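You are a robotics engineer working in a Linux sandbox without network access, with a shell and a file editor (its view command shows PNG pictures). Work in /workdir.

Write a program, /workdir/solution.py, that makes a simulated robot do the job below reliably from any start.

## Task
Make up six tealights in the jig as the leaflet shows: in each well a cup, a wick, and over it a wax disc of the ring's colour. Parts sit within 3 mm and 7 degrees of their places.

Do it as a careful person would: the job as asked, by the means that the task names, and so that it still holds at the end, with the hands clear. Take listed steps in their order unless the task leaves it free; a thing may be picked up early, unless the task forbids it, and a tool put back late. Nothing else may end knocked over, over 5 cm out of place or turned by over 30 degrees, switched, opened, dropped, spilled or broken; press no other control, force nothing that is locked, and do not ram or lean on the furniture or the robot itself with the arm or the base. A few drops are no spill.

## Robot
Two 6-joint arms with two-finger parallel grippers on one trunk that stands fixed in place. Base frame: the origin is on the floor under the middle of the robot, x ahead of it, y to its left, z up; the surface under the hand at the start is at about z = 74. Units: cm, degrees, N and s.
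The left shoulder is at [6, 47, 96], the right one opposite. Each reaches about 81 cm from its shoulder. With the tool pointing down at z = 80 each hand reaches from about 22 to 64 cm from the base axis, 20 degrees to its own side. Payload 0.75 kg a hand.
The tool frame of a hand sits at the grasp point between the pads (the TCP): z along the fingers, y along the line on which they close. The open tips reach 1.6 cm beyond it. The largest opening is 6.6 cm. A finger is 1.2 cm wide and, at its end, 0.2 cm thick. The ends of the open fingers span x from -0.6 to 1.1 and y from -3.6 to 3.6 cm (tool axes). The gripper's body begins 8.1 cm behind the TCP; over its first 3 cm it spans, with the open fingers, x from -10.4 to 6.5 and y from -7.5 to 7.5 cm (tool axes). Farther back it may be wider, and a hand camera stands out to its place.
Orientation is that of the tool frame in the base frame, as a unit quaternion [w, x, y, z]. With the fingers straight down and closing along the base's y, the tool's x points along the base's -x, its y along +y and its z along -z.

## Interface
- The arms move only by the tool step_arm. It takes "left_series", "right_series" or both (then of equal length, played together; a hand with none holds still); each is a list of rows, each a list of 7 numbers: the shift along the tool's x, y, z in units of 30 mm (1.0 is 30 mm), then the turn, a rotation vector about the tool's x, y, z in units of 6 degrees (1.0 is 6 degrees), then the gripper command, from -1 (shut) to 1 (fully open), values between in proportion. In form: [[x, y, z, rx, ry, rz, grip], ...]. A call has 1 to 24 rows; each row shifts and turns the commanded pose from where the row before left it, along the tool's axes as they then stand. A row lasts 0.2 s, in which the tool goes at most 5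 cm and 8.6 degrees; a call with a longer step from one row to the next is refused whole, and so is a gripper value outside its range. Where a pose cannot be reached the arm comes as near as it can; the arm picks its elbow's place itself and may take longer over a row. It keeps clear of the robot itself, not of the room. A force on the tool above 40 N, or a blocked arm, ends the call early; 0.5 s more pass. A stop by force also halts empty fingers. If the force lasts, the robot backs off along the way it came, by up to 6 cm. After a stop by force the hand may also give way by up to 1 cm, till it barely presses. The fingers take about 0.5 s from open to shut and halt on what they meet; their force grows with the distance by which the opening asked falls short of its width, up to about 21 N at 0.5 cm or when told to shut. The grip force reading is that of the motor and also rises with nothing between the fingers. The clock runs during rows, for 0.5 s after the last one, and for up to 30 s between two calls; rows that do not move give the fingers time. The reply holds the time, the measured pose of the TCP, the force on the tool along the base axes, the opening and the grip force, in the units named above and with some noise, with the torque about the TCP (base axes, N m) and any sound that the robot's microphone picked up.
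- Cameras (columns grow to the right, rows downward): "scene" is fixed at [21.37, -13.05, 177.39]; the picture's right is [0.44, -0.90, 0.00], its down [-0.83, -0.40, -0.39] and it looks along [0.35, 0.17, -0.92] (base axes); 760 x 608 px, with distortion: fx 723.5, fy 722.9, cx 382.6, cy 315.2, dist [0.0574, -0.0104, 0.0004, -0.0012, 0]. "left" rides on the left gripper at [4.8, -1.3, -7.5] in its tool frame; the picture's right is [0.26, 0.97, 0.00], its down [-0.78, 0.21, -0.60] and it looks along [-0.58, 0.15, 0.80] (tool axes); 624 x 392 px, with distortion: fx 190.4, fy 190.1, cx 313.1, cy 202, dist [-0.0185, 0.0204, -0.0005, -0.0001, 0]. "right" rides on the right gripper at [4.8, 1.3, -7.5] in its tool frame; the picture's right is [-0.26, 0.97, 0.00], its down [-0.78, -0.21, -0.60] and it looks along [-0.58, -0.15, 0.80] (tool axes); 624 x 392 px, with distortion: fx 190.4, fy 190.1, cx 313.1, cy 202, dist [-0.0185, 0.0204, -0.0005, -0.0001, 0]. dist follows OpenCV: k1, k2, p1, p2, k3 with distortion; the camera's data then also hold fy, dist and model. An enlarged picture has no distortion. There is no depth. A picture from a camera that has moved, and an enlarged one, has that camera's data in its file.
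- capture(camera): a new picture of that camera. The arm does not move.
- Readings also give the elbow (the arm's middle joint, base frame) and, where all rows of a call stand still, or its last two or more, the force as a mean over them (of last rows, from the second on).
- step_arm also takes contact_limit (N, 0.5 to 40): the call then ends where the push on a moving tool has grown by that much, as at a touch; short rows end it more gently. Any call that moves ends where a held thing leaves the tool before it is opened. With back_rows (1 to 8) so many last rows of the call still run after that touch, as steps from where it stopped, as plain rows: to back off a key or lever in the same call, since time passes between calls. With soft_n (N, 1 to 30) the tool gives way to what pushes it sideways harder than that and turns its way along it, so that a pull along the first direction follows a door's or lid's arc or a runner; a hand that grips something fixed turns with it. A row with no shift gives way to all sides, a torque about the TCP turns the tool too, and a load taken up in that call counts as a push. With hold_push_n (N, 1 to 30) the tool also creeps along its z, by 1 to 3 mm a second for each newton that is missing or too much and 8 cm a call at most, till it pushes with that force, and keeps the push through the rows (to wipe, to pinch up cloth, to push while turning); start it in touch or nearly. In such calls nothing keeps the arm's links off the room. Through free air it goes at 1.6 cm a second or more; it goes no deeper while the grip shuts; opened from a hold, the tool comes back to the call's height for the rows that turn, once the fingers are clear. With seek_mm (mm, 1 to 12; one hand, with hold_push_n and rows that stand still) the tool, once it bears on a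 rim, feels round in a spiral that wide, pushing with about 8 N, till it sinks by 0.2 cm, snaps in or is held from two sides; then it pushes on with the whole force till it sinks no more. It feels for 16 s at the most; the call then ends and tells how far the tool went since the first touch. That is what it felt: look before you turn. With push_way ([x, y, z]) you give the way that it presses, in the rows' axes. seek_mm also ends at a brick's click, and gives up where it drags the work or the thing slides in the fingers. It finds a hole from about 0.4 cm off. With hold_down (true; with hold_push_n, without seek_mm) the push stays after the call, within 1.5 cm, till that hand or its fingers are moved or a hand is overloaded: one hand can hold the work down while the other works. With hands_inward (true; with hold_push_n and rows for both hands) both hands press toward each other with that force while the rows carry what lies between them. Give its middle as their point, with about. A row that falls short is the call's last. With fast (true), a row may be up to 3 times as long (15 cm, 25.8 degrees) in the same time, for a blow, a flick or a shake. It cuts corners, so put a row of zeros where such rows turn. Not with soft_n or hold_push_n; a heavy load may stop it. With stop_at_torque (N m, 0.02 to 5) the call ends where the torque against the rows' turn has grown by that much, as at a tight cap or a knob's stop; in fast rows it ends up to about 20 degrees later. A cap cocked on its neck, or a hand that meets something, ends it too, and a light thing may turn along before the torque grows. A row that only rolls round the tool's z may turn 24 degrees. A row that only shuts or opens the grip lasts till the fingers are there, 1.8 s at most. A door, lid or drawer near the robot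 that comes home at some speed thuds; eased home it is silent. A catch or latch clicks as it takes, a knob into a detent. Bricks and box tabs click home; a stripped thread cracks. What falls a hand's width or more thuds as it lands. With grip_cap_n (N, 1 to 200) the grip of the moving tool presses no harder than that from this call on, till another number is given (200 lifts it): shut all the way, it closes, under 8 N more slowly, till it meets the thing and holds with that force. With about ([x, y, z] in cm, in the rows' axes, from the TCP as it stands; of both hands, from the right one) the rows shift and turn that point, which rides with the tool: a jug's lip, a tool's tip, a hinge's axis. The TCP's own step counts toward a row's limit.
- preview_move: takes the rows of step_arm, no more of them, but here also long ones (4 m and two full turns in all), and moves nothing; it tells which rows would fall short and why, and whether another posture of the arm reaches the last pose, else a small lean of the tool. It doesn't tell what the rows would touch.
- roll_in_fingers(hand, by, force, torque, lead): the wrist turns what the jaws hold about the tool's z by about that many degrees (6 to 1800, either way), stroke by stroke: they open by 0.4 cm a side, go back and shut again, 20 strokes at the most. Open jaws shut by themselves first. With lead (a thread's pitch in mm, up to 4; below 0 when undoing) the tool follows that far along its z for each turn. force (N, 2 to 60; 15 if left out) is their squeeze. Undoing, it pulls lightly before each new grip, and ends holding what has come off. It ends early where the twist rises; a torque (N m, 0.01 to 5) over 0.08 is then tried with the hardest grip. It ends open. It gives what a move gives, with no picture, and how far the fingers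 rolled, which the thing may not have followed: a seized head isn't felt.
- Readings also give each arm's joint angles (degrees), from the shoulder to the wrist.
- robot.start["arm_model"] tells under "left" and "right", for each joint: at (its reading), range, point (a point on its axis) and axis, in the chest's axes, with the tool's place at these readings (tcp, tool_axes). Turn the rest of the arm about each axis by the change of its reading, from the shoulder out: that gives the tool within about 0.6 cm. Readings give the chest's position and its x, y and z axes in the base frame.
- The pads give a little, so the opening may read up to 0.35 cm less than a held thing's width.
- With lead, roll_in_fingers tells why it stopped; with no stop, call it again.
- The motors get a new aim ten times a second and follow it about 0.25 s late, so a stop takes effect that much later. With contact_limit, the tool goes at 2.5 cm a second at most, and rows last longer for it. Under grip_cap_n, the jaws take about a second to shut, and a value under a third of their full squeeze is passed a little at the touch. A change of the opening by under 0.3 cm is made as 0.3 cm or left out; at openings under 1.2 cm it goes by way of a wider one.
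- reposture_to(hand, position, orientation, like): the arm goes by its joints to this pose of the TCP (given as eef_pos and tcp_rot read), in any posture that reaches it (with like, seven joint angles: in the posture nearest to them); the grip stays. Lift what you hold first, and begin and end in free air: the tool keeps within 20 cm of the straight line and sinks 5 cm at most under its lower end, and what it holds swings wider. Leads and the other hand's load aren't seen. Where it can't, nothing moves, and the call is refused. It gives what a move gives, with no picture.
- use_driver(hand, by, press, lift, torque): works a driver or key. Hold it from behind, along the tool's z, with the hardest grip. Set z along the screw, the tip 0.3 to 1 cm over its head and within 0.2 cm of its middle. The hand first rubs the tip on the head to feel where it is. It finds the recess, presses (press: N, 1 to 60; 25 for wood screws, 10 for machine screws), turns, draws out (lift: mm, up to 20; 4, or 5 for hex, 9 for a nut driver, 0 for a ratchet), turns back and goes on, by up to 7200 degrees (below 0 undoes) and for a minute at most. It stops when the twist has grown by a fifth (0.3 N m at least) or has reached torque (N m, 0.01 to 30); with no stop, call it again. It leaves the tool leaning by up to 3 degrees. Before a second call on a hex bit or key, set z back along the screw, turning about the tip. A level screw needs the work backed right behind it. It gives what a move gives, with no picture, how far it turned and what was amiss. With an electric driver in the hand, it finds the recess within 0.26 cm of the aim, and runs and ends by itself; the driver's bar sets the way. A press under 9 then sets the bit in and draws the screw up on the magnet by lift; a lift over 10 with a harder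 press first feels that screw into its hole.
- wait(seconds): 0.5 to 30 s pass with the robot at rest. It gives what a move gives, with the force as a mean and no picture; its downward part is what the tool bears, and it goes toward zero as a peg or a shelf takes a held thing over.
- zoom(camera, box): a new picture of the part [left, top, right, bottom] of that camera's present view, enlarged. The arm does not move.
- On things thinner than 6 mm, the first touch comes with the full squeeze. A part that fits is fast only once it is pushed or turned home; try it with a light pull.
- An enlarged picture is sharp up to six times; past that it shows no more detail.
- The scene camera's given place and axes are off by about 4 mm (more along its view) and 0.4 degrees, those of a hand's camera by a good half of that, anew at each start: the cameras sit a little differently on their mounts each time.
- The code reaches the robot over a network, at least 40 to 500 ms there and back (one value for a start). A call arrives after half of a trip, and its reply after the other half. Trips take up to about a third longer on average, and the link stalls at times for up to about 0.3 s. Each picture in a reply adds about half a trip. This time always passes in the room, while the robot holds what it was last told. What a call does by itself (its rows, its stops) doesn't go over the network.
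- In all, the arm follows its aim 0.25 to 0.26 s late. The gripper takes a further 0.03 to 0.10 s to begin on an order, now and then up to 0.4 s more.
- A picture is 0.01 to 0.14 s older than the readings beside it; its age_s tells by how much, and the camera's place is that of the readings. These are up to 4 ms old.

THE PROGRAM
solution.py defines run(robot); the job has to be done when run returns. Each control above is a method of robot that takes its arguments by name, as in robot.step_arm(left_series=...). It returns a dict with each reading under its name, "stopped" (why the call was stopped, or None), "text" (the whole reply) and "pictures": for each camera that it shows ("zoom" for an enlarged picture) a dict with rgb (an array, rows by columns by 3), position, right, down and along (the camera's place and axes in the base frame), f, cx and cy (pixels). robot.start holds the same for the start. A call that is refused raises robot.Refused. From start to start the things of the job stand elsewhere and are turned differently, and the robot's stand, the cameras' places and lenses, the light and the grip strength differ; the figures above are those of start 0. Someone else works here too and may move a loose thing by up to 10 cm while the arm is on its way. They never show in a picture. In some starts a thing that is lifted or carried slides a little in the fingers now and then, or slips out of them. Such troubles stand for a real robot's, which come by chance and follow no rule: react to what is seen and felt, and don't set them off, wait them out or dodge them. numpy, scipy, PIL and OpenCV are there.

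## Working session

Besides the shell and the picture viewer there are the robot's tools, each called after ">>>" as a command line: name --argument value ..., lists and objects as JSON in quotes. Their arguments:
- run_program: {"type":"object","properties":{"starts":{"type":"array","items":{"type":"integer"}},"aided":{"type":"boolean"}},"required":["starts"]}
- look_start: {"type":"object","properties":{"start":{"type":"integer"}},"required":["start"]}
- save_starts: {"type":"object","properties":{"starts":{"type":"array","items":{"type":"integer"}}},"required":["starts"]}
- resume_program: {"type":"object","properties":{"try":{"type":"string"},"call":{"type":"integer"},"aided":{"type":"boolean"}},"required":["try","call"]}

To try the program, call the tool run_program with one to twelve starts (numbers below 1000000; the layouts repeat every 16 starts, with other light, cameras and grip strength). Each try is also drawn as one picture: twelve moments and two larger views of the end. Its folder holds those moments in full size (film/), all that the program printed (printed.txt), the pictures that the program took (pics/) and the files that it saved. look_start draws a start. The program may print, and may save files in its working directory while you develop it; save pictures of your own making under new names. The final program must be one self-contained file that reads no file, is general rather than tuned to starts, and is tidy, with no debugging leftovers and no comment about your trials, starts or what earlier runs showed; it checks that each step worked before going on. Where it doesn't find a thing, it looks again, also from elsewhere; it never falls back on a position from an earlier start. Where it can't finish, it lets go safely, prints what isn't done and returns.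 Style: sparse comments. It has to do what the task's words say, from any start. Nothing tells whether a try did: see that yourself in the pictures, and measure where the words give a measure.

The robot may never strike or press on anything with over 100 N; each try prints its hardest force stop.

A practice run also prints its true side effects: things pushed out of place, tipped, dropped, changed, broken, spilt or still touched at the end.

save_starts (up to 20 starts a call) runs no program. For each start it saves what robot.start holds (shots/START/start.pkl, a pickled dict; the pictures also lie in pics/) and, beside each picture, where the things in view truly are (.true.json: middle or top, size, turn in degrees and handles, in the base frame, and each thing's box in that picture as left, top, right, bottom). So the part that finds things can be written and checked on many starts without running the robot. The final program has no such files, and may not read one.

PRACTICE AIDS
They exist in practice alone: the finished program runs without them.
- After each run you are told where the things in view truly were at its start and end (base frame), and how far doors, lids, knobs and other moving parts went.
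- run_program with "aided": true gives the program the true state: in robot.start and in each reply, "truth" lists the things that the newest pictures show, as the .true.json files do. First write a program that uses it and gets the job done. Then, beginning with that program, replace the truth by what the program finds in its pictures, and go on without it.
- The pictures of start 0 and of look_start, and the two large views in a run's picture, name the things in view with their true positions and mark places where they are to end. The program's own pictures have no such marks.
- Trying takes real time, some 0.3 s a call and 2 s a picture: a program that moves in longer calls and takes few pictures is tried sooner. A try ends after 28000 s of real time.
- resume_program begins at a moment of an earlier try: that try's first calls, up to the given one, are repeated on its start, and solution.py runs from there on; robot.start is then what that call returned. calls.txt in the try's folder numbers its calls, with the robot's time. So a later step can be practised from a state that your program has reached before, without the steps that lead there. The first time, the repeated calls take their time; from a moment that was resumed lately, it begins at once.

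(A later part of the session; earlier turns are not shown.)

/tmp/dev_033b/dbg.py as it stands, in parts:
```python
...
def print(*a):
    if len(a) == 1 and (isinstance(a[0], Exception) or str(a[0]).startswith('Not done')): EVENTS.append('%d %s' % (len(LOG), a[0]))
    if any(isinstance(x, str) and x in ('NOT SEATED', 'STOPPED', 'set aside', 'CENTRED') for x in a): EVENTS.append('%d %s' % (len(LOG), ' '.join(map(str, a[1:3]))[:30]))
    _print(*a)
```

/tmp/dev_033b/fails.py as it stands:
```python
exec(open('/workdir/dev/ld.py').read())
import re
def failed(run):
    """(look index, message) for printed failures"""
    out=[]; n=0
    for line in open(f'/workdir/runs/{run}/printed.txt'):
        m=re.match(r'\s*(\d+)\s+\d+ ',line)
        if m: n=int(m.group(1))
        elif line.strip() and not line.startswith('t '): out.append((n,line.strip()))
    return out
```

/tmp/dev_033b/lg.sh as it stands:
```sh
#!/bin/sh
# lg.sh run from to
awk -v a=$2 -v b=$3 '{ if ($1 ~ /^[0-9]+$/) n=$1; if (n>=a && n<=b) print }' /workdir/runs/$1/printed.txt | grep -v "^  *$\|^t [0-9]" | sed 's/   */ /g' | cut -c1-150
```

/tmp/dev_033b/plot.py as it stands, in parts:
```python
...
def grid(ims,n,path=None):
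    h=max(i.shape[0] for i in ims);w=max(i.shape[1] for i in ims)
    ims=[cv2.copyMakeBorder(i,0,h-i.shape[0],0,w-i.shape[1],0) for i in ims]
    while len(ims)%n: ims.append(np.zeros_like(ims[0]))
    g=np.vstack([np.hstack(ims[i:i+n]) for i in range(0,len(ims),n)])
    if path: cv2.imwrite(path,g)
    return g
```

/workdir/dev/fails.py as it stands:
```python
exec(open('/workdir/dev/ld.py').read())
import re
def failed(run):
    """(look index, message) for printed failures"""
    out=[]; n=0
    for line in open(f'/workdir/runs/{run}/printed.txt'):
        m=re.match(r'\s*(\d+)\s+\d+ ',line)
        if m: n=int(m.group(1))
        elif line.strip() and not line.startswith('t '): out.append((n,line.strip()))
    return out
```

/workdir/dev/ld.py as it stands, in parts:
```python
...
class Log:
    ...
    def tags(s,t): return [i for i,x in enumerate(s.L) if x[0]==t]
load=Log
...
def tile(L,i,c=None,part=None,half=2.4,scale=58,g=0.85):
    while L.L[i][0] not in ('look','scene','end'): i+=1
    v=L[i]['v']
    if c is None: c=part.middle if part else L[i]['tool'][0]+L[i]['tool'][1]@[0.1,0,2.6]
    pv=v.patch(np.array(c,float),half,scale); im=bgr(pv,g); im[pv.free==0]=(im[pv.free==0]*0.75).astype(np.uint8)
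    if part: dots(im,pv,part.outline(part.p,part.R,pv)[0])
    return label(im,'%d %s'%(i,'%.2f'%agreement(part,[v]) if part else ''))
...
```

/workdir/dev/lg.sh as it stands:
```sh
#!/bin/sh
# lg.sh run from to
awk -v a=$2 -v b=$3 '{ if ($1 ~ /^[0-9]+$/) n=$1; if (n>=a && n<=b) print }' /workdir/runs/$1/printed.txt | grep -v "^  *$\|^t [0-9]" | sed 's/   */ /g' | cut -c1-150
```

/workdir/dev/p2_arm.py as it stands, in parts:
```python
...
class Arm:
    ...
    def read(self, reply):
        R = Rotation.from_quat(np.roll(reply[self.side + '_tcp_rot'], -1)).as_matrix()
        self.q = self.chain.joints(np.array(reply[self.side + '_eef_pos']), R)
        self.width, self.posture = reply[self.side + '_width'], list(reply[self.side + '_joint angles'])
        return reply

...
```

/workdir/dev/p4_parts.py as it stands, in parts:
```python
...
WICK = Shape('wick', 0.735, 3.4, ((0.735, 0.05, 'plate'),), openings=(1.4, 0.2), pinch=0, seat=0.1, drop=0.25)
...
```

```bash
cd /workdir && cat > /tmp/t26.py <<'EOF'
exec(open('/workdir/dev/fails.py').read())
ims=[]
for run in ('035_start19','035_start25','035_start27'):
    L=load(run)
    for i in L.tags('claim'):
        d=L[i]
        if d['part'].shape is WICK and (not d['ok'] or len(ims)%8==0 and len(ims)<17):
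            print(run,i,d['ok'],d['part'],[ (L[k]['v'].position-d['part'].p).round(1) for k in (i-2,i-1)])
            for k in (i-2,i-1): ims+=[tile(L,k,c=d['part'].middle,half=2.2,scale=34),tile(L,k,part=d['part'],half=2.2,scale=34)]
grid(ims,8,'/workdir/pics/a.png')
EOF
python3 /tmp/t26.py; sh dev/lg.sh 035_start25 138 200 | grep -v "jig d\|settle" | cut -c1-135
```

```text
035_start19 152 True <wick [26.88  2.47 75.7 ] t0@13 s0.48> [array([-5.4, -2.9, 14.1]), array([-2.3,  3.1, 14. ])]
035_start19 231 False <wick [40.71 -2.3  75.68] t0@-21 s0.40> [array([-1. , -6.6, 11.4]), array([-6.9, -2.5, 11.6])]
035_start25 198 False <wick [30.32 -7.71 75.6 ] t1@-177 s0.40> [array([ 0.3, -4.7, 14.3]), array([-5.5, -0.8, 13.9])]
035_start25 257 False <wick [30.24 -7.82 75.56] t1@97 s0.08> [array([-0.6, -6. , 12.8]), array([-6.1, -1.9, 12.6])]
035_start25 291 True <wick [38.67  4.61 75.74] t4@-50 s0.56> [array([-8. ,  0.6, 11.1]), array([-2.7,  5.3, 11.5])]
035_start25 328 False <wick [30.4  -7.75 75.42] t2@126 s0.02> [array([-0.3, -4.6, 14. ]), array([-5.7,  0. , 14.2])]
035_start27 182 False <wick [38.61 -5.33 76.  ] t0@132 s0.36> [array([-1.2, -5.8, 11.9]), array([-6.9, -1.8, 11.9])]
 138 583 SEATED 0 <cup [36.79 -8.56 75.66] t0@-164 s0.62> off [-0.1 -0.02 0.07]
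 141 593 ident <wick [57.48 36.53 74.68] t101@89 s0.67> hover -0.04
 142 593 grasp left tilt 41 beta 60 [ 0.91 -0. 2.14] q [ 4. 21. -55. -41. 71. -60.] room [0.02]
 144 606 ident <wick [57.43 36.51 74.8 ] t101@89 s0.70> hover 0.08
 145 606 grasp left tilt 41 beta 60 [ 0.91 -0. 2.14] q [ 4. 22. -55. -41. 71. -60.] room [0.02]
 147 624 held [ 0.65 -0. 1.72] beta 66 d [-0.27 -0. -0.51] 6.3 deg s0.18 w 0.00
the wick is not in the fingers as it was
no wick there
 170 658 survey [34.57 -1.62 76.2 ] 81.39 [0, 6, 6] [0, 6, 6]
 173 694 ident <wick [ 58.96 -39.48 74.44] t54@-83 s0.50> hover -0.16
 174 694 grasp right tilt 8 beta 53 [-1.08 -0. 2.54] q [ 5. 21. -42. 4. 76. -87.] room [0.09]
 176 706 ident <wick [ 58.91 -39.6 74.58] t42@-90 s0.61> hover 0.09
 177 706 grasp right tilt 5 beta 38 [-0.75 -0. 2.41] q [ 5. 29. -57. 7. 60. -88.] room [0.21]
 179 728 held [-0.28 0. 2.66] beta 37 d [0.51 0. 0.42] 0.5 deg s0.17 w 0.11
the wick is not in the fingers as it was
 182 749 ident <wick [ 31.84 -20.6 73.86] t0@47 s0.73> hover -0.14
 183 749 set aside
 185 756 survey [34.57 -1.62 76.2 ] 81.39 [0, 6, 6] [0, 6, 6]
 188 762 ident <wick [ 31.85 -20.57 73.91] t0@161 s0.55> hover -0.09
 189 762 grasp right tilt 0 beta 0 [ 0.1 -0. 3.6] q [ 45. 54. -104. 2. 38. -2.] room [1.88]
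 191 779 held [ 0.09 -0.03 3.59] beta 1 d [ 0.01 -0.03 -0. ] 0.0 deg s0.52 w 0.11
 194 785 held [ 0.08 -0.03 3.59] beta 1 d [-0. -0. -0.01] 0.0 deg s0.45 w 0.11
 198 797 NOT SEATED 1 <wick [30.32 -7.71 75.6 ] t1@-177 s0.40> off [-0.04 -0.02 -0.03]
no wick there
```

View /workdir/pics/a.png

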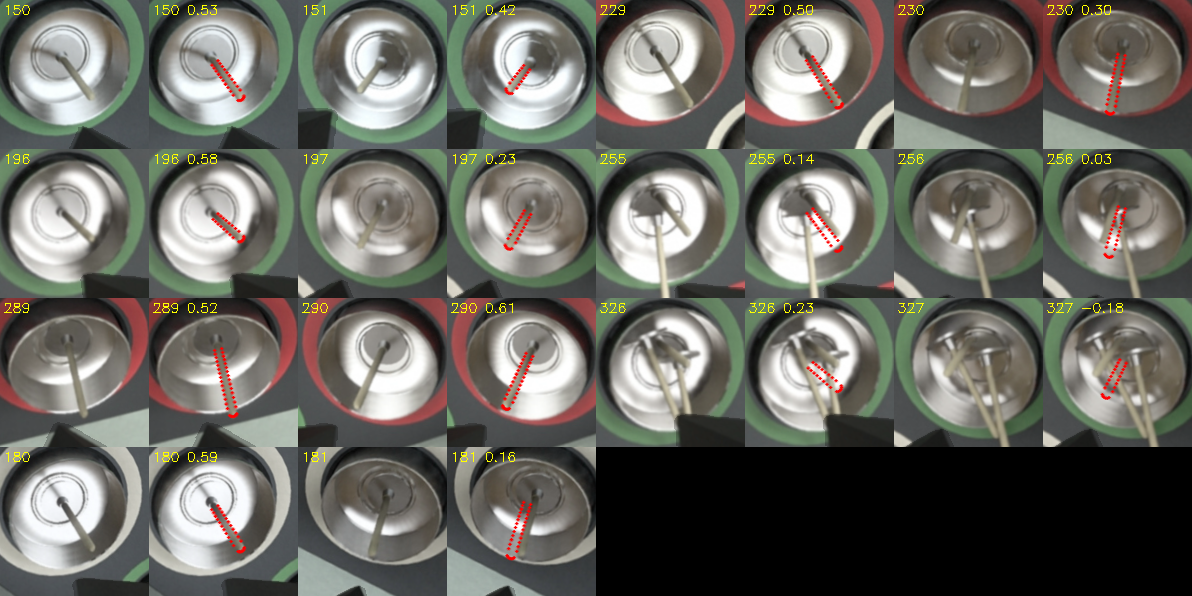

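```bash
cd /workdir && wc dev/p*.py && cat build.sh
```

```text
  127   701  4989 dev/p1_geom.py
  223  1399 11456 dev/p2_arm.py
  217  1354 10732 dev/p3_see.py
  243  1677 12552 dev/p4_parts.py
  297  2125 15800 dev/p5_plan.py
  251  1624 13478 dev/p6_job.py
  337  1857 16080 dev/p7_do.py
   25    84  1369 dev/plot.py
 1720 10821 86456 total
#!/bin/sh
cd /workdir; cat dev/p[0-9]_*.py > solution.py
if [ -n "$1" ]; then cat dev/dbg.py dev/$1.py >> solution.py; fi
python3 -m py_compile solution.py
```

```bash
cd /workdir && cat dev/p6_job.py
```

```text
# ---------------------------------------------------------------- the job

class Lost(Exception):
    """A thing is not where it was expected, or cannot be handled there."""


class Bench:
    """What is known of the work place, and the ways of looking at it."""
    HOVER = TABLE + 7.2

    def __init__(self, robot):
        self.arms, self.busy = [Arm(robot, side) for side in ('left', 'right')], None
        self.scene, self.jig, self.table = Scene(robot), Jig(), None
        self.loose, self.doubted, self.colours = [], [], []
        self.stacks, self.latest = [{} for _ in Jig.WELLS], None

    @property
    def placed(self):
        return [part.carried(self.jig.p, self.jig.R) for stack in self.stacks for part in stack.values()]

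    def use(self, arm):
        if self.busy not in (None, arm):
            self.busy.park()
        self.busy = arm

    def nearest_arm(self, p):
        return min(self.arms, key=lambda arm: norm(p - arm.chain.shoulder))

    def lookout(self, arm, target, height):
        """The handiest pose at that height over the target in which the tool points at it, or as near it as can be."""
        for shortfall in range(0, 20, 2):
            aim = target + shortfall * unit((arm.chain.shoulder - target) * [1, 1, 0])
            R = leans(arm, aim)
            p = aim + R[..., 2] * height / R[:, 2:, 2]
            cost = strain(arm, p, R) + 10 * np.maximum(1 - self.table.room(p, R, [OPEN]), 0)
            if cost.min() < 20:
                return p[cost.argmin()], R[cost.argmin()]
        raise Lost('a place is out of reach')

    def fit_jig(self, view, p, R, extra=(), **options):
        for part in [part.carried(p, R) for stack in self.stacks for part in stack.values()] + list(extra):
            view = view.without(part.surface(), 0.1)
        return self.jig.fit([view], p, R, **options)

    def find_jig(self):
        """Find the jig with the scene camera, which the first sight of it also sets level."""
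        self.use(None)
        middle, first = np.array([46, 0, TABLE]), self.jig.p is None
        view = self.scene.look(cube(middle, np.array([28, 30, 0])))
        p, R, _ = self.jig.search(view, middle, 22, rad(np.arange(-90, 90, 1.5)) + (0 if first else self.jig.yaw))
        view = self.scene.look(cube(p, np.array([11, 11, 0])))
        p, R, quality = self.fit_jig(view, p, R)
        if quality < 0.25:
            raise Lost('the jig is not in sight')
        if first:
            rings = (p + Jig.WELLS @ R.T)[:, None] + 2.45 * heading(np.arange(24) * np.pi / 12)
            redness = np.median(-np.diff(np.log(view.colour(rings) + 5))[..., 0], 1)
            self.white = np.median(redness)
            self.colours = [colour_name(value - self.white) for value in redness]
            p, R = self.scene.level(p, R, Jig.TOP)
        self.jig.place(np.r_[p[:2], Jig.TOP], R)

    def sight_jig(self, arm, reach, twist):
        """The jig's pose as the hand camera sees it, and that view."""
        view = arm.look(self.jig.bounds(1 + reach / 2))
        p, R, spans = self.jig.p, self.jig.R, (0.4, 0.25, 0.12, 0.06, 0.04)
        if reach:
            p, R, _ = self.jig.search(view, p, reach, self.jig.yaw + rad(np.arange(-twist, twist + 1)))
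            spans = (0.8, 0.6) + spans
        p, R, quality = self.fit_jig(view, p, R, spans=spans)
        return (p, R, view) if quality > 0.3 else None

    def calibrate(self, arm, count):
        """Fit the arm's model to views of the jig from postures that differ widely."""
        self.use(arm)
        self.beware()
        arm.sightings, arm.opening = [], OPEN
        R = (leans(arm, self.jig.p, 36)[:, None] @ about(2, rad([-90, -45, 0, 45, 90]))).reshape(-1, 3, 3)
        p = self.jig.p - 10 * R[..., 2]
        cost = np.where(self.table.room(p, R, [OPEN]) > 3, strain(arm, p, R), np.inf)
        q, k = arm.solve(p, R) * [2, 2, 2, 1, 1, 0.5], cost.argmin()
        novelty = np.where(cost < cost[k] + 0.25 * count, np.inf, 0)
        for _ in range(2 * count):
            arm.travel(p[k], R[k])
            sight = self.sight_jig(arm, 4 if len(arm.sightings) < 3 else 2, 8)
            if sight:
                place, axes, view = sight
                spin = self.jig.R @ axes.T
                arm.sightings.append((arm.q, self.jig.p + spin @ (view.position - place), spin @ view.axes))
                arm.calibrate()
            if len(arm.sightings) == count:
                return
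            novelty = np.minimum(novelty, norm(q - q[k], axis=1))
            k = novelty.argmax()
        raise Lost('the hand camera does not find the jig')

    def sift(self, view, centre, reach, axes):
        """The parts that a view shows near the centre."""
        found = []
        for shape in axes:
            for guess in match(shape, axes[shape], [view], centre, reach, int(reach * 0.8)):
                part = self.table.rest(guess, view.position)
                if guess.score < 0.15 or not self.table.may_hold(part.p):
                    continue
                part = self.table.rest(refine(part, [view], stiffness=(4, 4, 400, 30, 30, 30)), view.position)
                if part.score > 0.35 and plausible(part, view, self.table.on_mat(part)):
                    found.append(self.coloured(part, view))
        return found

    def well_under(self, part):
        distance = norm((self.jig.wells - part.middle)[:, :2], axis=1)
        return distance.argmin() if distance.min() < 2.6 else None

    def coloured(self, part, view):
        if part.shape is DISC:
            return replace(part, colour=colour_name(np.median(-np.diff(face(part, view))[:, 0]) - self.white))
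        return part

    def adopt(self, found):
        """Keep the likeliest sightings, as many of each kind as are still to be placed."""
        found = [replace(part, score=part.score - 0.2 * self.doubts(part)) for part in found if not self.accounted(part)]
        found = distinct([part for part in found if part.score > 0.25] + self.loose)
        self.loose = [part for shape in SHAPES for part in
                      [part for part in found if part.shape is shape][:len(self.lacking(shape))]]

    def doubts(self, part):
        return sum(norm(part.middle - spot) < 1.5 for spot in self.doubted)

    def accounted(self, part):
        """Whether a sighting is only that of something already placed, or of the well itself."""
        well = self.well_under(part)
        if well is None:
            return False
        if part.shape is WICK and part.tilt > 12:
            return part.score < 0.5
        return part.shape in self.stacks[well] or part.score < 0.55 or (
            part.shape is DISC and WICK not in self.stacks[well] and part.middle[2] < Jig.TOP + 0.5)

    def lacking(self, shape):
        return [well for well, stack in enumerate(self.stacks) if shape not in stack]

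    def survey(self):
        """Find the jig and, if any is unaccounted for, the parts."""
        self.find_jig()
        if self.table is None:
            self.table = Table(self.scene.look(cube(np.array([52, 0, TABLE]), np.array([24, 56, 0]))), self.jig)
        if len(self.loose + self.placed) < len(SHAPES) * len(Jig.WELLS):
            centres = [np.array([x, y, TABLE + 1.5]) for x, y in product((31, 48, 65), np.arange(-42.5, 45, 17))]
            self.adopt([part for centre in centres for part in
                        self.sift(self.scene.look(cube(centre, np.array([11, 11, 1.5]))), centre, 12.5, USUAL)])

    def wanted(self, shape):
        """Each loose part of this kind with each well that it could go into."""
        return [(part, well) for part in self.loose for well in self.lacking(shape)
                if part.shape is shape and part.colour in ('', self.colours[well])]

    def search(self, shape):
        """Go over the table with the hand cameras, from where a part was last handled, till one is found."""
        spots = [np.array([x, y, TABLE + 1.5]) for x, y in product(range(24, 75, 10), range(-50, 51, 10))]
        axes = {shape: np.vstack([RESTING[shape], LEANING[shape]])}
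        self.beware()
        for centre in sorted([*self.jig.wells, *filter(self.table.may_hold, spots)], key=lambda p: norm(p - self.latest)):
            arm = self.nearest_arm(centre + [0, 15 * np.sign(self.latest[1]), 0])
            self.use(arm)
            arm.opening = OPEN
            arm.travel(*self.lookout(arm, centre, 11), 86)
            found = self.sift(arm.look(cube(centre, np.array([9, 9, 1]))), centre, 7.5, axes)
            self.adopt([part for part in found if part.score - self.table.oddness(part) > 0.5])
            if self.wanted(shape):
                return
        raise Lost(f'no {shape.name} in sight')

    def identify(self, part, views):
        """The part's pose as the views show it, near where it was."""
        shape, well, fits = part.shape, self.well_under(part), []
        in_cup = well is not None and CUP in self.stacks[well] and shape is WICK
        for axes, count, gives in ((RESTING[shape], 3, (1e6, 10)), (LEANING[shape], 6, (10,))):
            guesses = match(shape, axes, views, part.middle, 2.5, count, in_cup)
            if count == 3:
                guesses += [self.table.rest(match(shape, axes, [view], part.middle, 2.5, 1, in_cup)[0], view.position)
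                            for view in views]
            fits += [refine(guess, views, (0.2, 0.15, 0.1, 0.06), (4, 4, 4, give, give, 10))
                     for guess, give in product(guesses, gives)]
        fits = [fit for fit in fits
                if fit.score > 0.45 and any(plausible(fit, view, self.table.on_mat(fit)) for view in views)]
        if not fits:
            self.doubted.append(part.middle)
            raise Lost(f'no {shape.name} there')
        return replace(max(fits, key=lambda fit: self.merit(fit, views)), colour=part.colour)

    def merit(self, part, views):
        ends = np.mean([ends_show(part, view) for view in views]) if part.shape is WICK else 1
        return part.score - 0.3 * (1 - ends) - self.table.oddness(part)

    def look_twice(self, arm, part, p, R):
        """Views of a part past the open fingers, from two places to either side of the pose."""
        self.table.beware(self.table.heights(self.loose + self.placed + [part]))
        side = unit(R[:, 1] * [1, 1, 0])
        steps = np.array(list(product(np.arange(-7, 8), (-4, -2.5, -1, 0.5, 2), (0, 2))))
        places, turned = p + steps @ [side, np.cross(UP, side), UP], np.tile(R, (len(steps), 1, 1))
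        seen = arm.sight.shows((np.vstack([part.surface()[::3], cube(part.middle, 1.3)]) - places[:, None]) @ R)
        cost = 10 * (1 - seen.mean(1)) + 0.02 * dot(steps, steps) + 0.2 * abs(steps[:, 1] + 1) \
            + 5 * np.maximum(1 - self.table.room(places, turned, [OPEN]), 0) + 100 * ~arm.reaches(places, R)
        cost = cost + cost[:, None] + 0.6 * np.maximum(7 - abs(steps[:, 0] - steps[:, :1]), 0)
        arm.opening, views = OPEN, []
        for place in sorted(places[list(np.unravel_index(cost.argmin(), cost.shape))], key=lambda a: -norm(a - p)):
            self.go(arm, place, R)
            views.append(arm.look(cube(part.middle, 3.2)))
        return views

    def go(self, arm, p, R):
        """Move on at hovering height, or higher for a long way or a turn."""
        here, turned = arm.pose()
        arm.travel(p, R, self.HOVER + 3 * (norm(here - p) > 10 or norm(rotvec(R @ turned.T)) > 0.3))

    def seat(self, shape, well):
        """The part as it is to sit in the well: a wick or disc goes by the cup."""
        centre = self.stacks[well][CUP].p if CUP in self.stacks[well] else Jig.WELLS[well]
        return Part(shape, np.r_[centre[:2], shape.seat - Jig.DEPTH], np.eye(3)).carried(self.jig.p, self.jig.R)

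    def claim(self, part, views):
        """Count the part as placed if the views show it seated in the well under it."""
        shape, well = part.shape, self.well_under(part)
        if well is None or len(self.stacks[well]) != SHAPES.index(shape) or part.colour not in ('', self.colours[well]):
            return False
        seat = replace(self.seat(shape, well), in_cup=shape is not CUP, colour=part.colour)
        if shape is DISC:
            stem = self.stacks[well][WICK].carried(self.jig.p, self.jig.R).p + np.outer([1.35, WICK.height], UP)
            views = [view.without(stem, 0.13) for view in views]
        fit = refine(seat, views, (0.2, 0.12, 0.08, 0.06), (4, 4, 4) + (1e5 if shape is DISC else 10,) * 3)
        offset = fit.middle - seat.middle
        if fit.score < 0.4 or fit.tilt > 5 or norm(offset[:2]) > 0.22 or abs(offset[2]) > 0.2:
            return False
        self.stacks[well][shape] = fit.relative(self.jig.p, self.jig.R)
        return True

    def audit(self):
        """Strike out the tealights that the scene camera does not show."""
        self.find_jig()
        view = self.scene.look(self.jig.bounds(1))
        for stack, colour in zip(self.stacks, self.colours):
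            if DISC in stack and self.coloured(stack[DISC].carried(self.jig.p, self.jig.R), view).colour != colour:
                del stack[DISC]

    def beware(self, well=None, shift=0.0):
        """Set the obstacles for the hand, but for the wick of that well."""
        placed = [part.carried(self.jig.p, self.jig.R) for k, stack in enumerate(self.stacks)
                  for part in stack.values() if k != well or part.shape is CUP]
        self.table.beware(self.table.heights(self.loose + placed) + shift)
```

```bash
cd /workdir && cat dev/p7_do.py
```

```text
class Job(Bench):
    """The handling."""
    WORK = np.array([33.0, 0.0, Jig.TOP])  # where both arms reach all wells from above

    def __init__(self, robot):
        super().__init__(robot)
        self.troubles = Lost, Stopped, robot.Refused
        self.home, self.held, self.tried = None, None, []

    def shove(self, arm, goal, tolerance, twist):
        """Slide the jig with a fingertip till it is at the goal (place, yaw) within the tolerances."""
        def remaining(offset, turned):
            return np.maximum(abs(offset) - tolerance / 2, 0) / 3.5 + np.maximum(deg(abs(turned)) - twist / 2, 0) / 12

        self.use(arm)
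        goal = complex(*goal[0][:2]), goal[1]
        for _ in range(18):
            if abs(complex(*self.jig.p[:2]) - goal[0]) < tolerance and deg(abs(wrap(self.jig.yaw - goal[1]))) < twist:
                return
            gaps = self.table.gaps(self.table.heights(self.loose, with_jig=False))
            point, way, length, hooked = next_stroke(self.table, gaps, arm.chain.shoulder, goal, remaining,
                                                     self.lacking(CUP))
            self.stroke(arm, point, way, length, hooked)
            self.jig.p = self.jig.p + 0.7 * length * way
            self.follow_jig(arm)
        raise Lost('the jig does not slide into place')

    def stroke(self, arm, point, way, length, hooked):
        """One push or pull. A pull makes the soft arm rise, so it bears down as the load comes on."""
        R = leans(arm, point)
        tips = np.vstack([TIP, TIP * [1, -1, 1]]) @ np.swapaxes(R, 1, 2)
        offset = -tips.mean(1) * [1, 1, 0] - (tips[..., 2].min(1) + (0.55 if hooked else 0.9))[:, None] * UP
        lead = ((tips + offset[:, None]) @ way).max(1)[:, None] * way
        start, end = point + offset - (2 * way if hooked else lead + 0.6 * way), point + offset - lead + length * way
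        self.table.beware(self.table.heights(self.loose + self.placed, with_jig=False))
        cost = sum(strain(arm, p, R) + 40 * np.maximum(-self.table.room(p, R, [0]), 0) for p in (start, end + 1.5 * way))
        k = np.argmin(cost + (np.maximum((0 if hooked else 0.3) - R[..., 2] @ way, 0) / 0.2) ** 2)
        start, end, R, arm.opening = start[k], end[k], R[k], 0.0
        arm.travel(start + 4 * UP, R, 82)
        arm.move(start, R, 1.2, learn=False)
        against = max(way @ unit((arm.chain.shoulder - point) * [1, 1, 0]), 0)
        press = (2.5 * against + 0.3 * hooked) * UP
        try:
            aim = end + (0.8 + 2 * against) * way - press
            arm.move([start + way, start + (1 + 2 * against) * way - press, aim], R, 0.6, learn=False)
            short = (end - arm.pose()[0]) @ way
            if short > 0.4:
                arm.move(aim + min(short, 1.5) * way, R, 0.6, learn=False)
        except Stopped:
            pass
        back = arm.pose()[0] - 0.5 * way
        arm.move([back, back + 4.5 * UP], R, learn=False)

    def follow_jig(self, arm):
        arm.opening = OPEN
        arm.travel(*self.lookout(arm, self.jig.p, 10), 82)
        sight = self.sight_jig(arm, 5, 35)
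        if sight:
            self.jig.place(*sight[:2])
        else:
            self.find_jig()
            self.use(arm)

    def over(self, p):
        return np.r_[p[:2], max(p[2] + 2.5, self.HOVER)]

    def choose_grasp(self, arm, part, well, like):
        """The best tool pose on the part, by preference one that can also seat it."""
        shape, seat = part.shape, self.seat(part.shape, well)
        self.beware(well)
        onward = grasps(arm, self.table, replace(seat, p=seat.p + (shape.drop - 0.05) * UP), 0)[2].min(0)
        self.beware(shift=np.clip(self.table.hover(part), -0.3, 0.3))
        for slack in (0.1, 0.4):
            p, R, cost = grasps(arm, self.table, part, slack)
            cost += HOLDS[shape][2] + np.minimum(onward, 7) + unlike(R, like)
            if np.isfinite(cost.min()):
                best = np.unravel_index(cost.argmin(), cost.shape)
                return p[best], R[best]
        self.doubted.append(part.middle)
        raise Lost(f'no room to grip the {shape.name}')

    def pick(self, arm, part, well):
        """Take the part up, unless a close look shows that it sits in a well already."""
        self.use(arm)
        self.beware()
        (above, looking), like = self.lookout(arm, part.middle, 6), None
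        for _ in range(4):
            part = self.examine(arm, part, above, looking)
            if part is None:
                return
            p, R = self.choose_grasp(arm, part, well, like)
            if unlike(R, looking) < 0.6:
                break
            above, looking, like = self.over(p), R, R
        self.reach_down(arm, part.shape, p, R)
        self.held = centred(replace(part, in_cup=False).relative(*arm.pose()))
        arm.fingers(0, SQUEEZE)
        arm.move([p + unit(UP - R[2, 1] * R[:, 1]), self.over(p)], R, 1.2)
        self.inspect(arm, self.over(p), R)

    def reach_down(self, arm, shape, p, R):
        arm.opening, way = shape.openings[0], unit(UP - R[2, 1] * R[:, 1])
        arm.travel(self.over(p), R, self.HOVER)
        arm.move(p + 1.8 * way, R, 1.2)
        arm.move(p + 0.4 * way, R, 0.8)
        arm.settle(p, 0.1, 0.06, 6)

    def inspect(self, arm, p, R):
        """Go to the pose, and see where the part is in the fingers against two backgrounds."""
        views = []
        for point in (arm.within_reach(p + 1.6 * (R[:, 0] + arm.outward * R[:, 1]) * [1, 1, 0], R), p):
            self.go(arm, point, R)
            view = arm.look(cube(self.held.carried(*arm.pose()).middle, 2.2))
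            views.append(view.relative(*view.tool))
        held = locate(self.held, views)
        if held.score < 0.27 or abs(arm.width - held.shape.openings[1]) > 0.6:
            raise Lost(f'the {held.shape.name} is not in the fingers as it was')
        self.held = held

    def choose_delivery(self, arm, goal, drop, like=None, tilt=0):
        """Tool poses that bring the held part to the goal, or as near over it as the hand has room, with costs."""
        held = self.held
        p, R = deliveries(held, goal, arm.pose()[1] if like is None else like, tilt)
        if tilt:
            p = p + (goal.p[2] - held.carried(p[0], R[0]).surface()[:, 2].min()) * UP
        lift = np.maximum(-self.table.room(p, R, held.shape.openings), 0)
        return p + lift[:, None] * UP, R, np.where(lift < drop, strain(arm, p, R) + 4 * lift + unlike(R, like), np.inf)

    def release(self, arm, R):
        """Let go, and look where the part has come to rest."""
        part, p, self.held = self.held.carried(*arm.pose()), arm.pose()[0], None
        self.latest = part.p
        arm.fingers(part.shape.openings[0])
        arm.move([p + UP, self.over(p)], R, 1.2)
        part = self.examine(arm, self.table.rest(part, part.middle + UP), self.over(p), R)
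        if part:
            self.loose.append(part)

    def examine(self, arm, part, p, R):
        """Look at a part from both sides; gives it as it lies, or nothing if it is now counted as placed."""
        well = self.well_under(part)
        for attempt in range(3):
            views = self.look_twice(arm, part, p, R)
            if self.claim(part, views):
                return None
            part = self.identify(part, views)
            if attempt == 2 or part.shape is not DISC or well is None or WICK not in self.stacks[well]:
                return part
            offset = part.middle - self.seat(DISC, well).middle
            if norm(offset[:2]) > 0.6 or offset[2] > 1.7 or part.tilt > 35:
                return part
            self.centre_disc(arm, well, unit((offset - part.axis) * [1, 1, 0]))

    def centre_disc(self, arm, well, way):
        """Close the fingers along that way on a disc that hangs on the rim of its cup, so that it drops in."""
        seat = self.seat(DISC, well)
        self.beware(well)
        p, R, cost = grasps(arm, self.table, replace(seat, p=seat.p + UP), 0)
        cost += HOLDS[DISC][2] - 5 * abs(R[..., 1] @ way)
        best = np.unravel_index(cost.argmin(), cost.shape)
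        if np.isfinite(cost[best]):
            self.reach_down(arm, DISC, p[best], R[best])
            arm.fingers(0, SQUEEZE)
            arm.fingers(DISC.openings[0])
            arm.move(self.over(p[best]), R[best], 1.2)

    def set_aside(self, arm):
        """Stand the part on a free spot within easy reach, or else lay it there so that the next grip can."""
        held, gaps, points = self.held, self.table.gaps(self.table.heights(self.loose)), self.table.points
        reach = norm(points[..., :2] - arm.chain.shoulder[:2], axis=-1)
        merit = np.minimum(gaps, 9) - 0.5 * abs(reach - 42) - 0.3 * abs(norm(points - self.jig.p, axis=-1) - 25)
        for place in self.tried:
            merit -= 5 * (norm((points - place)[..., :2], axis=-1) < 5)
        spot = Part(held.shape, np.r_[points.reshape(-1, 3)[merit.argmax(), :2], TABLE + 0.1], np.eye(3))
        self.tried.append(spot.p)
        self.beware()
        for tilt in (0, 8, 16, 24, 32, 45, 60, 75, 90, 100):
            p, R, cost = self.choose_delivery(arm, spot, 0.15, tilt=tilt)
            if tilt > 40 and held.shape is WICK:
                for k in np.flatnonzero(np.isfinite(cost))[::2]:
                    lying = Part(WICK, spot.p + 0.65 * UP, upright(unit(R[k] @ held.axis * [1, 1, 0]) * 0.98 - 0.19 * UP))
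                    cost[k] += min((grasps(arm, self.table, lying, 0.1)[2] + HOLDS[WICK][2]).min(), 50) - 100
            if np.isfinite(cost.min()):
                break
        else:
            raise Lost(f'no way to set the {held.shape.name} down')
        p, R = p[cost.argmin()], R[cost.argmin()]
        arm.travel(self.over(p), R)
        arm.move(p + 0.4 * UP, R, 1.2)
        arm.settle(p, 0.3, 0.08, 4)
        self.tried = []
        self.release(arm, R)

    def check_jig(self, arm, well):
        """Look at the jig past the held part."""
        part = self.held.carried(*arm.pose())
        view = arm.look(cube(self.jig.wells[well], np.array([6, 6, 0])))
        p, R, quality = self.fit_jig(view, self.jig.p, self.jig.R, [part], stiffness=(1, 1, 1, 1e7, 1e7, 3e4))
        if quality < 0.25:
            raise Lost('the jig has been moved')
        self.jig.place(p, R)

    def wick_tip(self, well, views):
        views = [view.without(self.held.carried(*view.tool).surface(), 0.1) for view in views]
        wick = self.stacks[well].pop(WICK).carried(self.jig.p, self.jig.R)
        if not self.claim(wick, views):
            self.loose.append(wick)
            raise Lost('the wick no longer stands in its place')
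        wick = self.stacks[well][WICK].carried(self.jig.p, self.jig.R)
        return wick.p + WICK.height * wick.axis

    def insert(self, arm, well):
        """Seat the held part in the well or, where this grip does not allow it, set it down for another."""
        shape, R = self.held.shape, None
        for stage in range(2):
            self.beware(well)
            seat = self.seat(shape, well)
            p, R, cost = self.choose_delivery(arm, seat, shape.drop + 0.1 * stage, R)
            if np.isinf(cost.min()):
                return self.set_aside(arm)
            p, R = p[cost.argmin()], R[cost.argmin()]
            if stage:
                break
            above = p + (self.HOVER + 0.2 - self.held.carried(p, R).p[2] - 1.4 * (shape is not DISC)) * UP
            views = []
            for side in (4, -4) * (shape is DISC):
                self.go(arm, arm.within_reach(above + (side * R[:, 1] - R[:, 0]) * [1, 1, 0], R), R)
                views.append(arm.look(cube(seat.p + 1.5 * UP, 2)))
            self.inspect(arm, above, R)
            self.check_jig(arm, well)
        end = self.held.carried(p, R).p
        if shape is CUP:
            stations = [(seat.p + (Jig.DEPTH + 0.25) * UP, 0.06, 0.15, 10), (end + 0.03 * UP, 0.12, 0.1, 3)]
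        elif shape is WICK:
            stations = [(seat.p + 1.8 * UP, 0.3, 0.5, 3), (np.r_[end[:2], max(end[2], seat.p[2] + 0.2)], 0.05, 0.08, 12)]
        else:
            tip = self.wick_tip(well, views)
            stations = [(tip + 0.25 * UP, 0.05, 0.12, 16), (tip - 0.6 * UP, 0.3, 0.5, 3),
                        (seat.p + (CUP.height - shape.seat + 0.2) * UP, 0.05, 0.12, 12), (end, 0.12, 0.08, 3)]
        for point, *precision in stations:
            arm.move(point - R @ self.held.p, R, 0.8)
            arm.settle(point, *precision, point=self.held.p)
            R = arm.pose()[1]
        self.release(arm, R)

    def transfer(self, shape):
        """Take the nearest part of this kind one step nearer to its well."""
        def effort(task):
            part, well = task
            shoulder = self.nearest_arm(part.p).chain.shoulder
            return norm(part.p - shoulder) + 0.1 * norm(self.jig.wells[well] - shoulder) + 30 * self.doubts(part) \
                + 100 * max(0.6 - part.score, 0)

        if not self.wanted(shape):
            self.search(shape)
        part, well = min(self.wanted(shape), key=effort)
        arm, self.latest = self.nearest_arm(part.p), part.p
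        self.loose.remove(part)
        self.pick(arm, part, well)
        if self.held:
            self.insert(arm, well)

    def get_clear(self):
        """After a mishap, lift the hand and set down what it may still hold."""
        arm = self.busy
        if arm:
            p, R = arm.pose()
            self.latest = p
            arm.move(self.over(p), R, 1.2, learn=False)
            if self.held and arm.width > self.held.shape.openings[1] - 1:
                self.set_aside(arm)
            self.held = None

    def persist(self, step, done, patience):
        """Repeat a step till the work is done, taking stock anew after each mishap."""
        shaken, best, idle = False, 0, 0
        while not done() and idle < patience:
            try:
                if shaken:
                    self.get_clear()
                    self.survey()
                shaken = False
                step()
            except self.troubles as trouble:
                print(trouble)
                shaken = True
            best, idle = max(best, len(self.placed)), 0 if len(self.placed) > best else idle + 1
        return done()

    def begin(self):
        for arm in self.arms:
            arm.come_round()
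            arm.park()
        self.survey()
        self.home, self.latest = (self.jig.p, self.jig.yaw), self.jig.p

    def advance(self):
        if norm(self.jig.p - self.WORK) > 4:
            arm = self.nearest_arm(self.jig.p)
            if not arm.sightings:
                self.calibrate(arm, 4)
            self.shove(arm, (self.WORK, self.home[1]), 2.6, 20)
        for arm in self.arms:
            if len(arm.sightings) < 7:
                self.find_jig()
                self.calibrate(arm, 10)
        self.transfer(next(shape for shape in SHAPES if self.lacking(shape)))

    def jig_is_home(self):
        return norm(self.jig.p - self.home[0]) < 2.5 and deg(abs(wrap(self.jig.yaw - self.home[1]))) < 14

    def put_jig_back(self):
        self.shove(self.nearest_arm(self.home[0]), self.home, 1.5, 8)
        self.audit()

    def do(self):
        if not self.persist(self.begin, lambda: self.home is not None, 3):
            print('Not done: nothing is made up, as the jig was not found.')
            return
        for _ in range(2):
            finished = self.persist(self.advance, lambda: not self.lacking(DISC), 20)
            self.persist(self.get_clear, lambda: self.held is None, 3)
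            self.persist(self.put_jig_back, self.jig_is_home, 4)
            if not finished or not self.lacking(DISC):
                break
        if not self.jig_is_home():
            print('Not done: the jig is not back in its place.')
        self.persist(lambda: self.use(None), lambda: self.busy is None, 3)
        for shape in SHAPES:
            if self.lacking(shape):
                print(f'Not done: {len(self.lacking(shape))} of the wells lack their {shape.name}.')


def run(robot):
    Job(robot).do()
```

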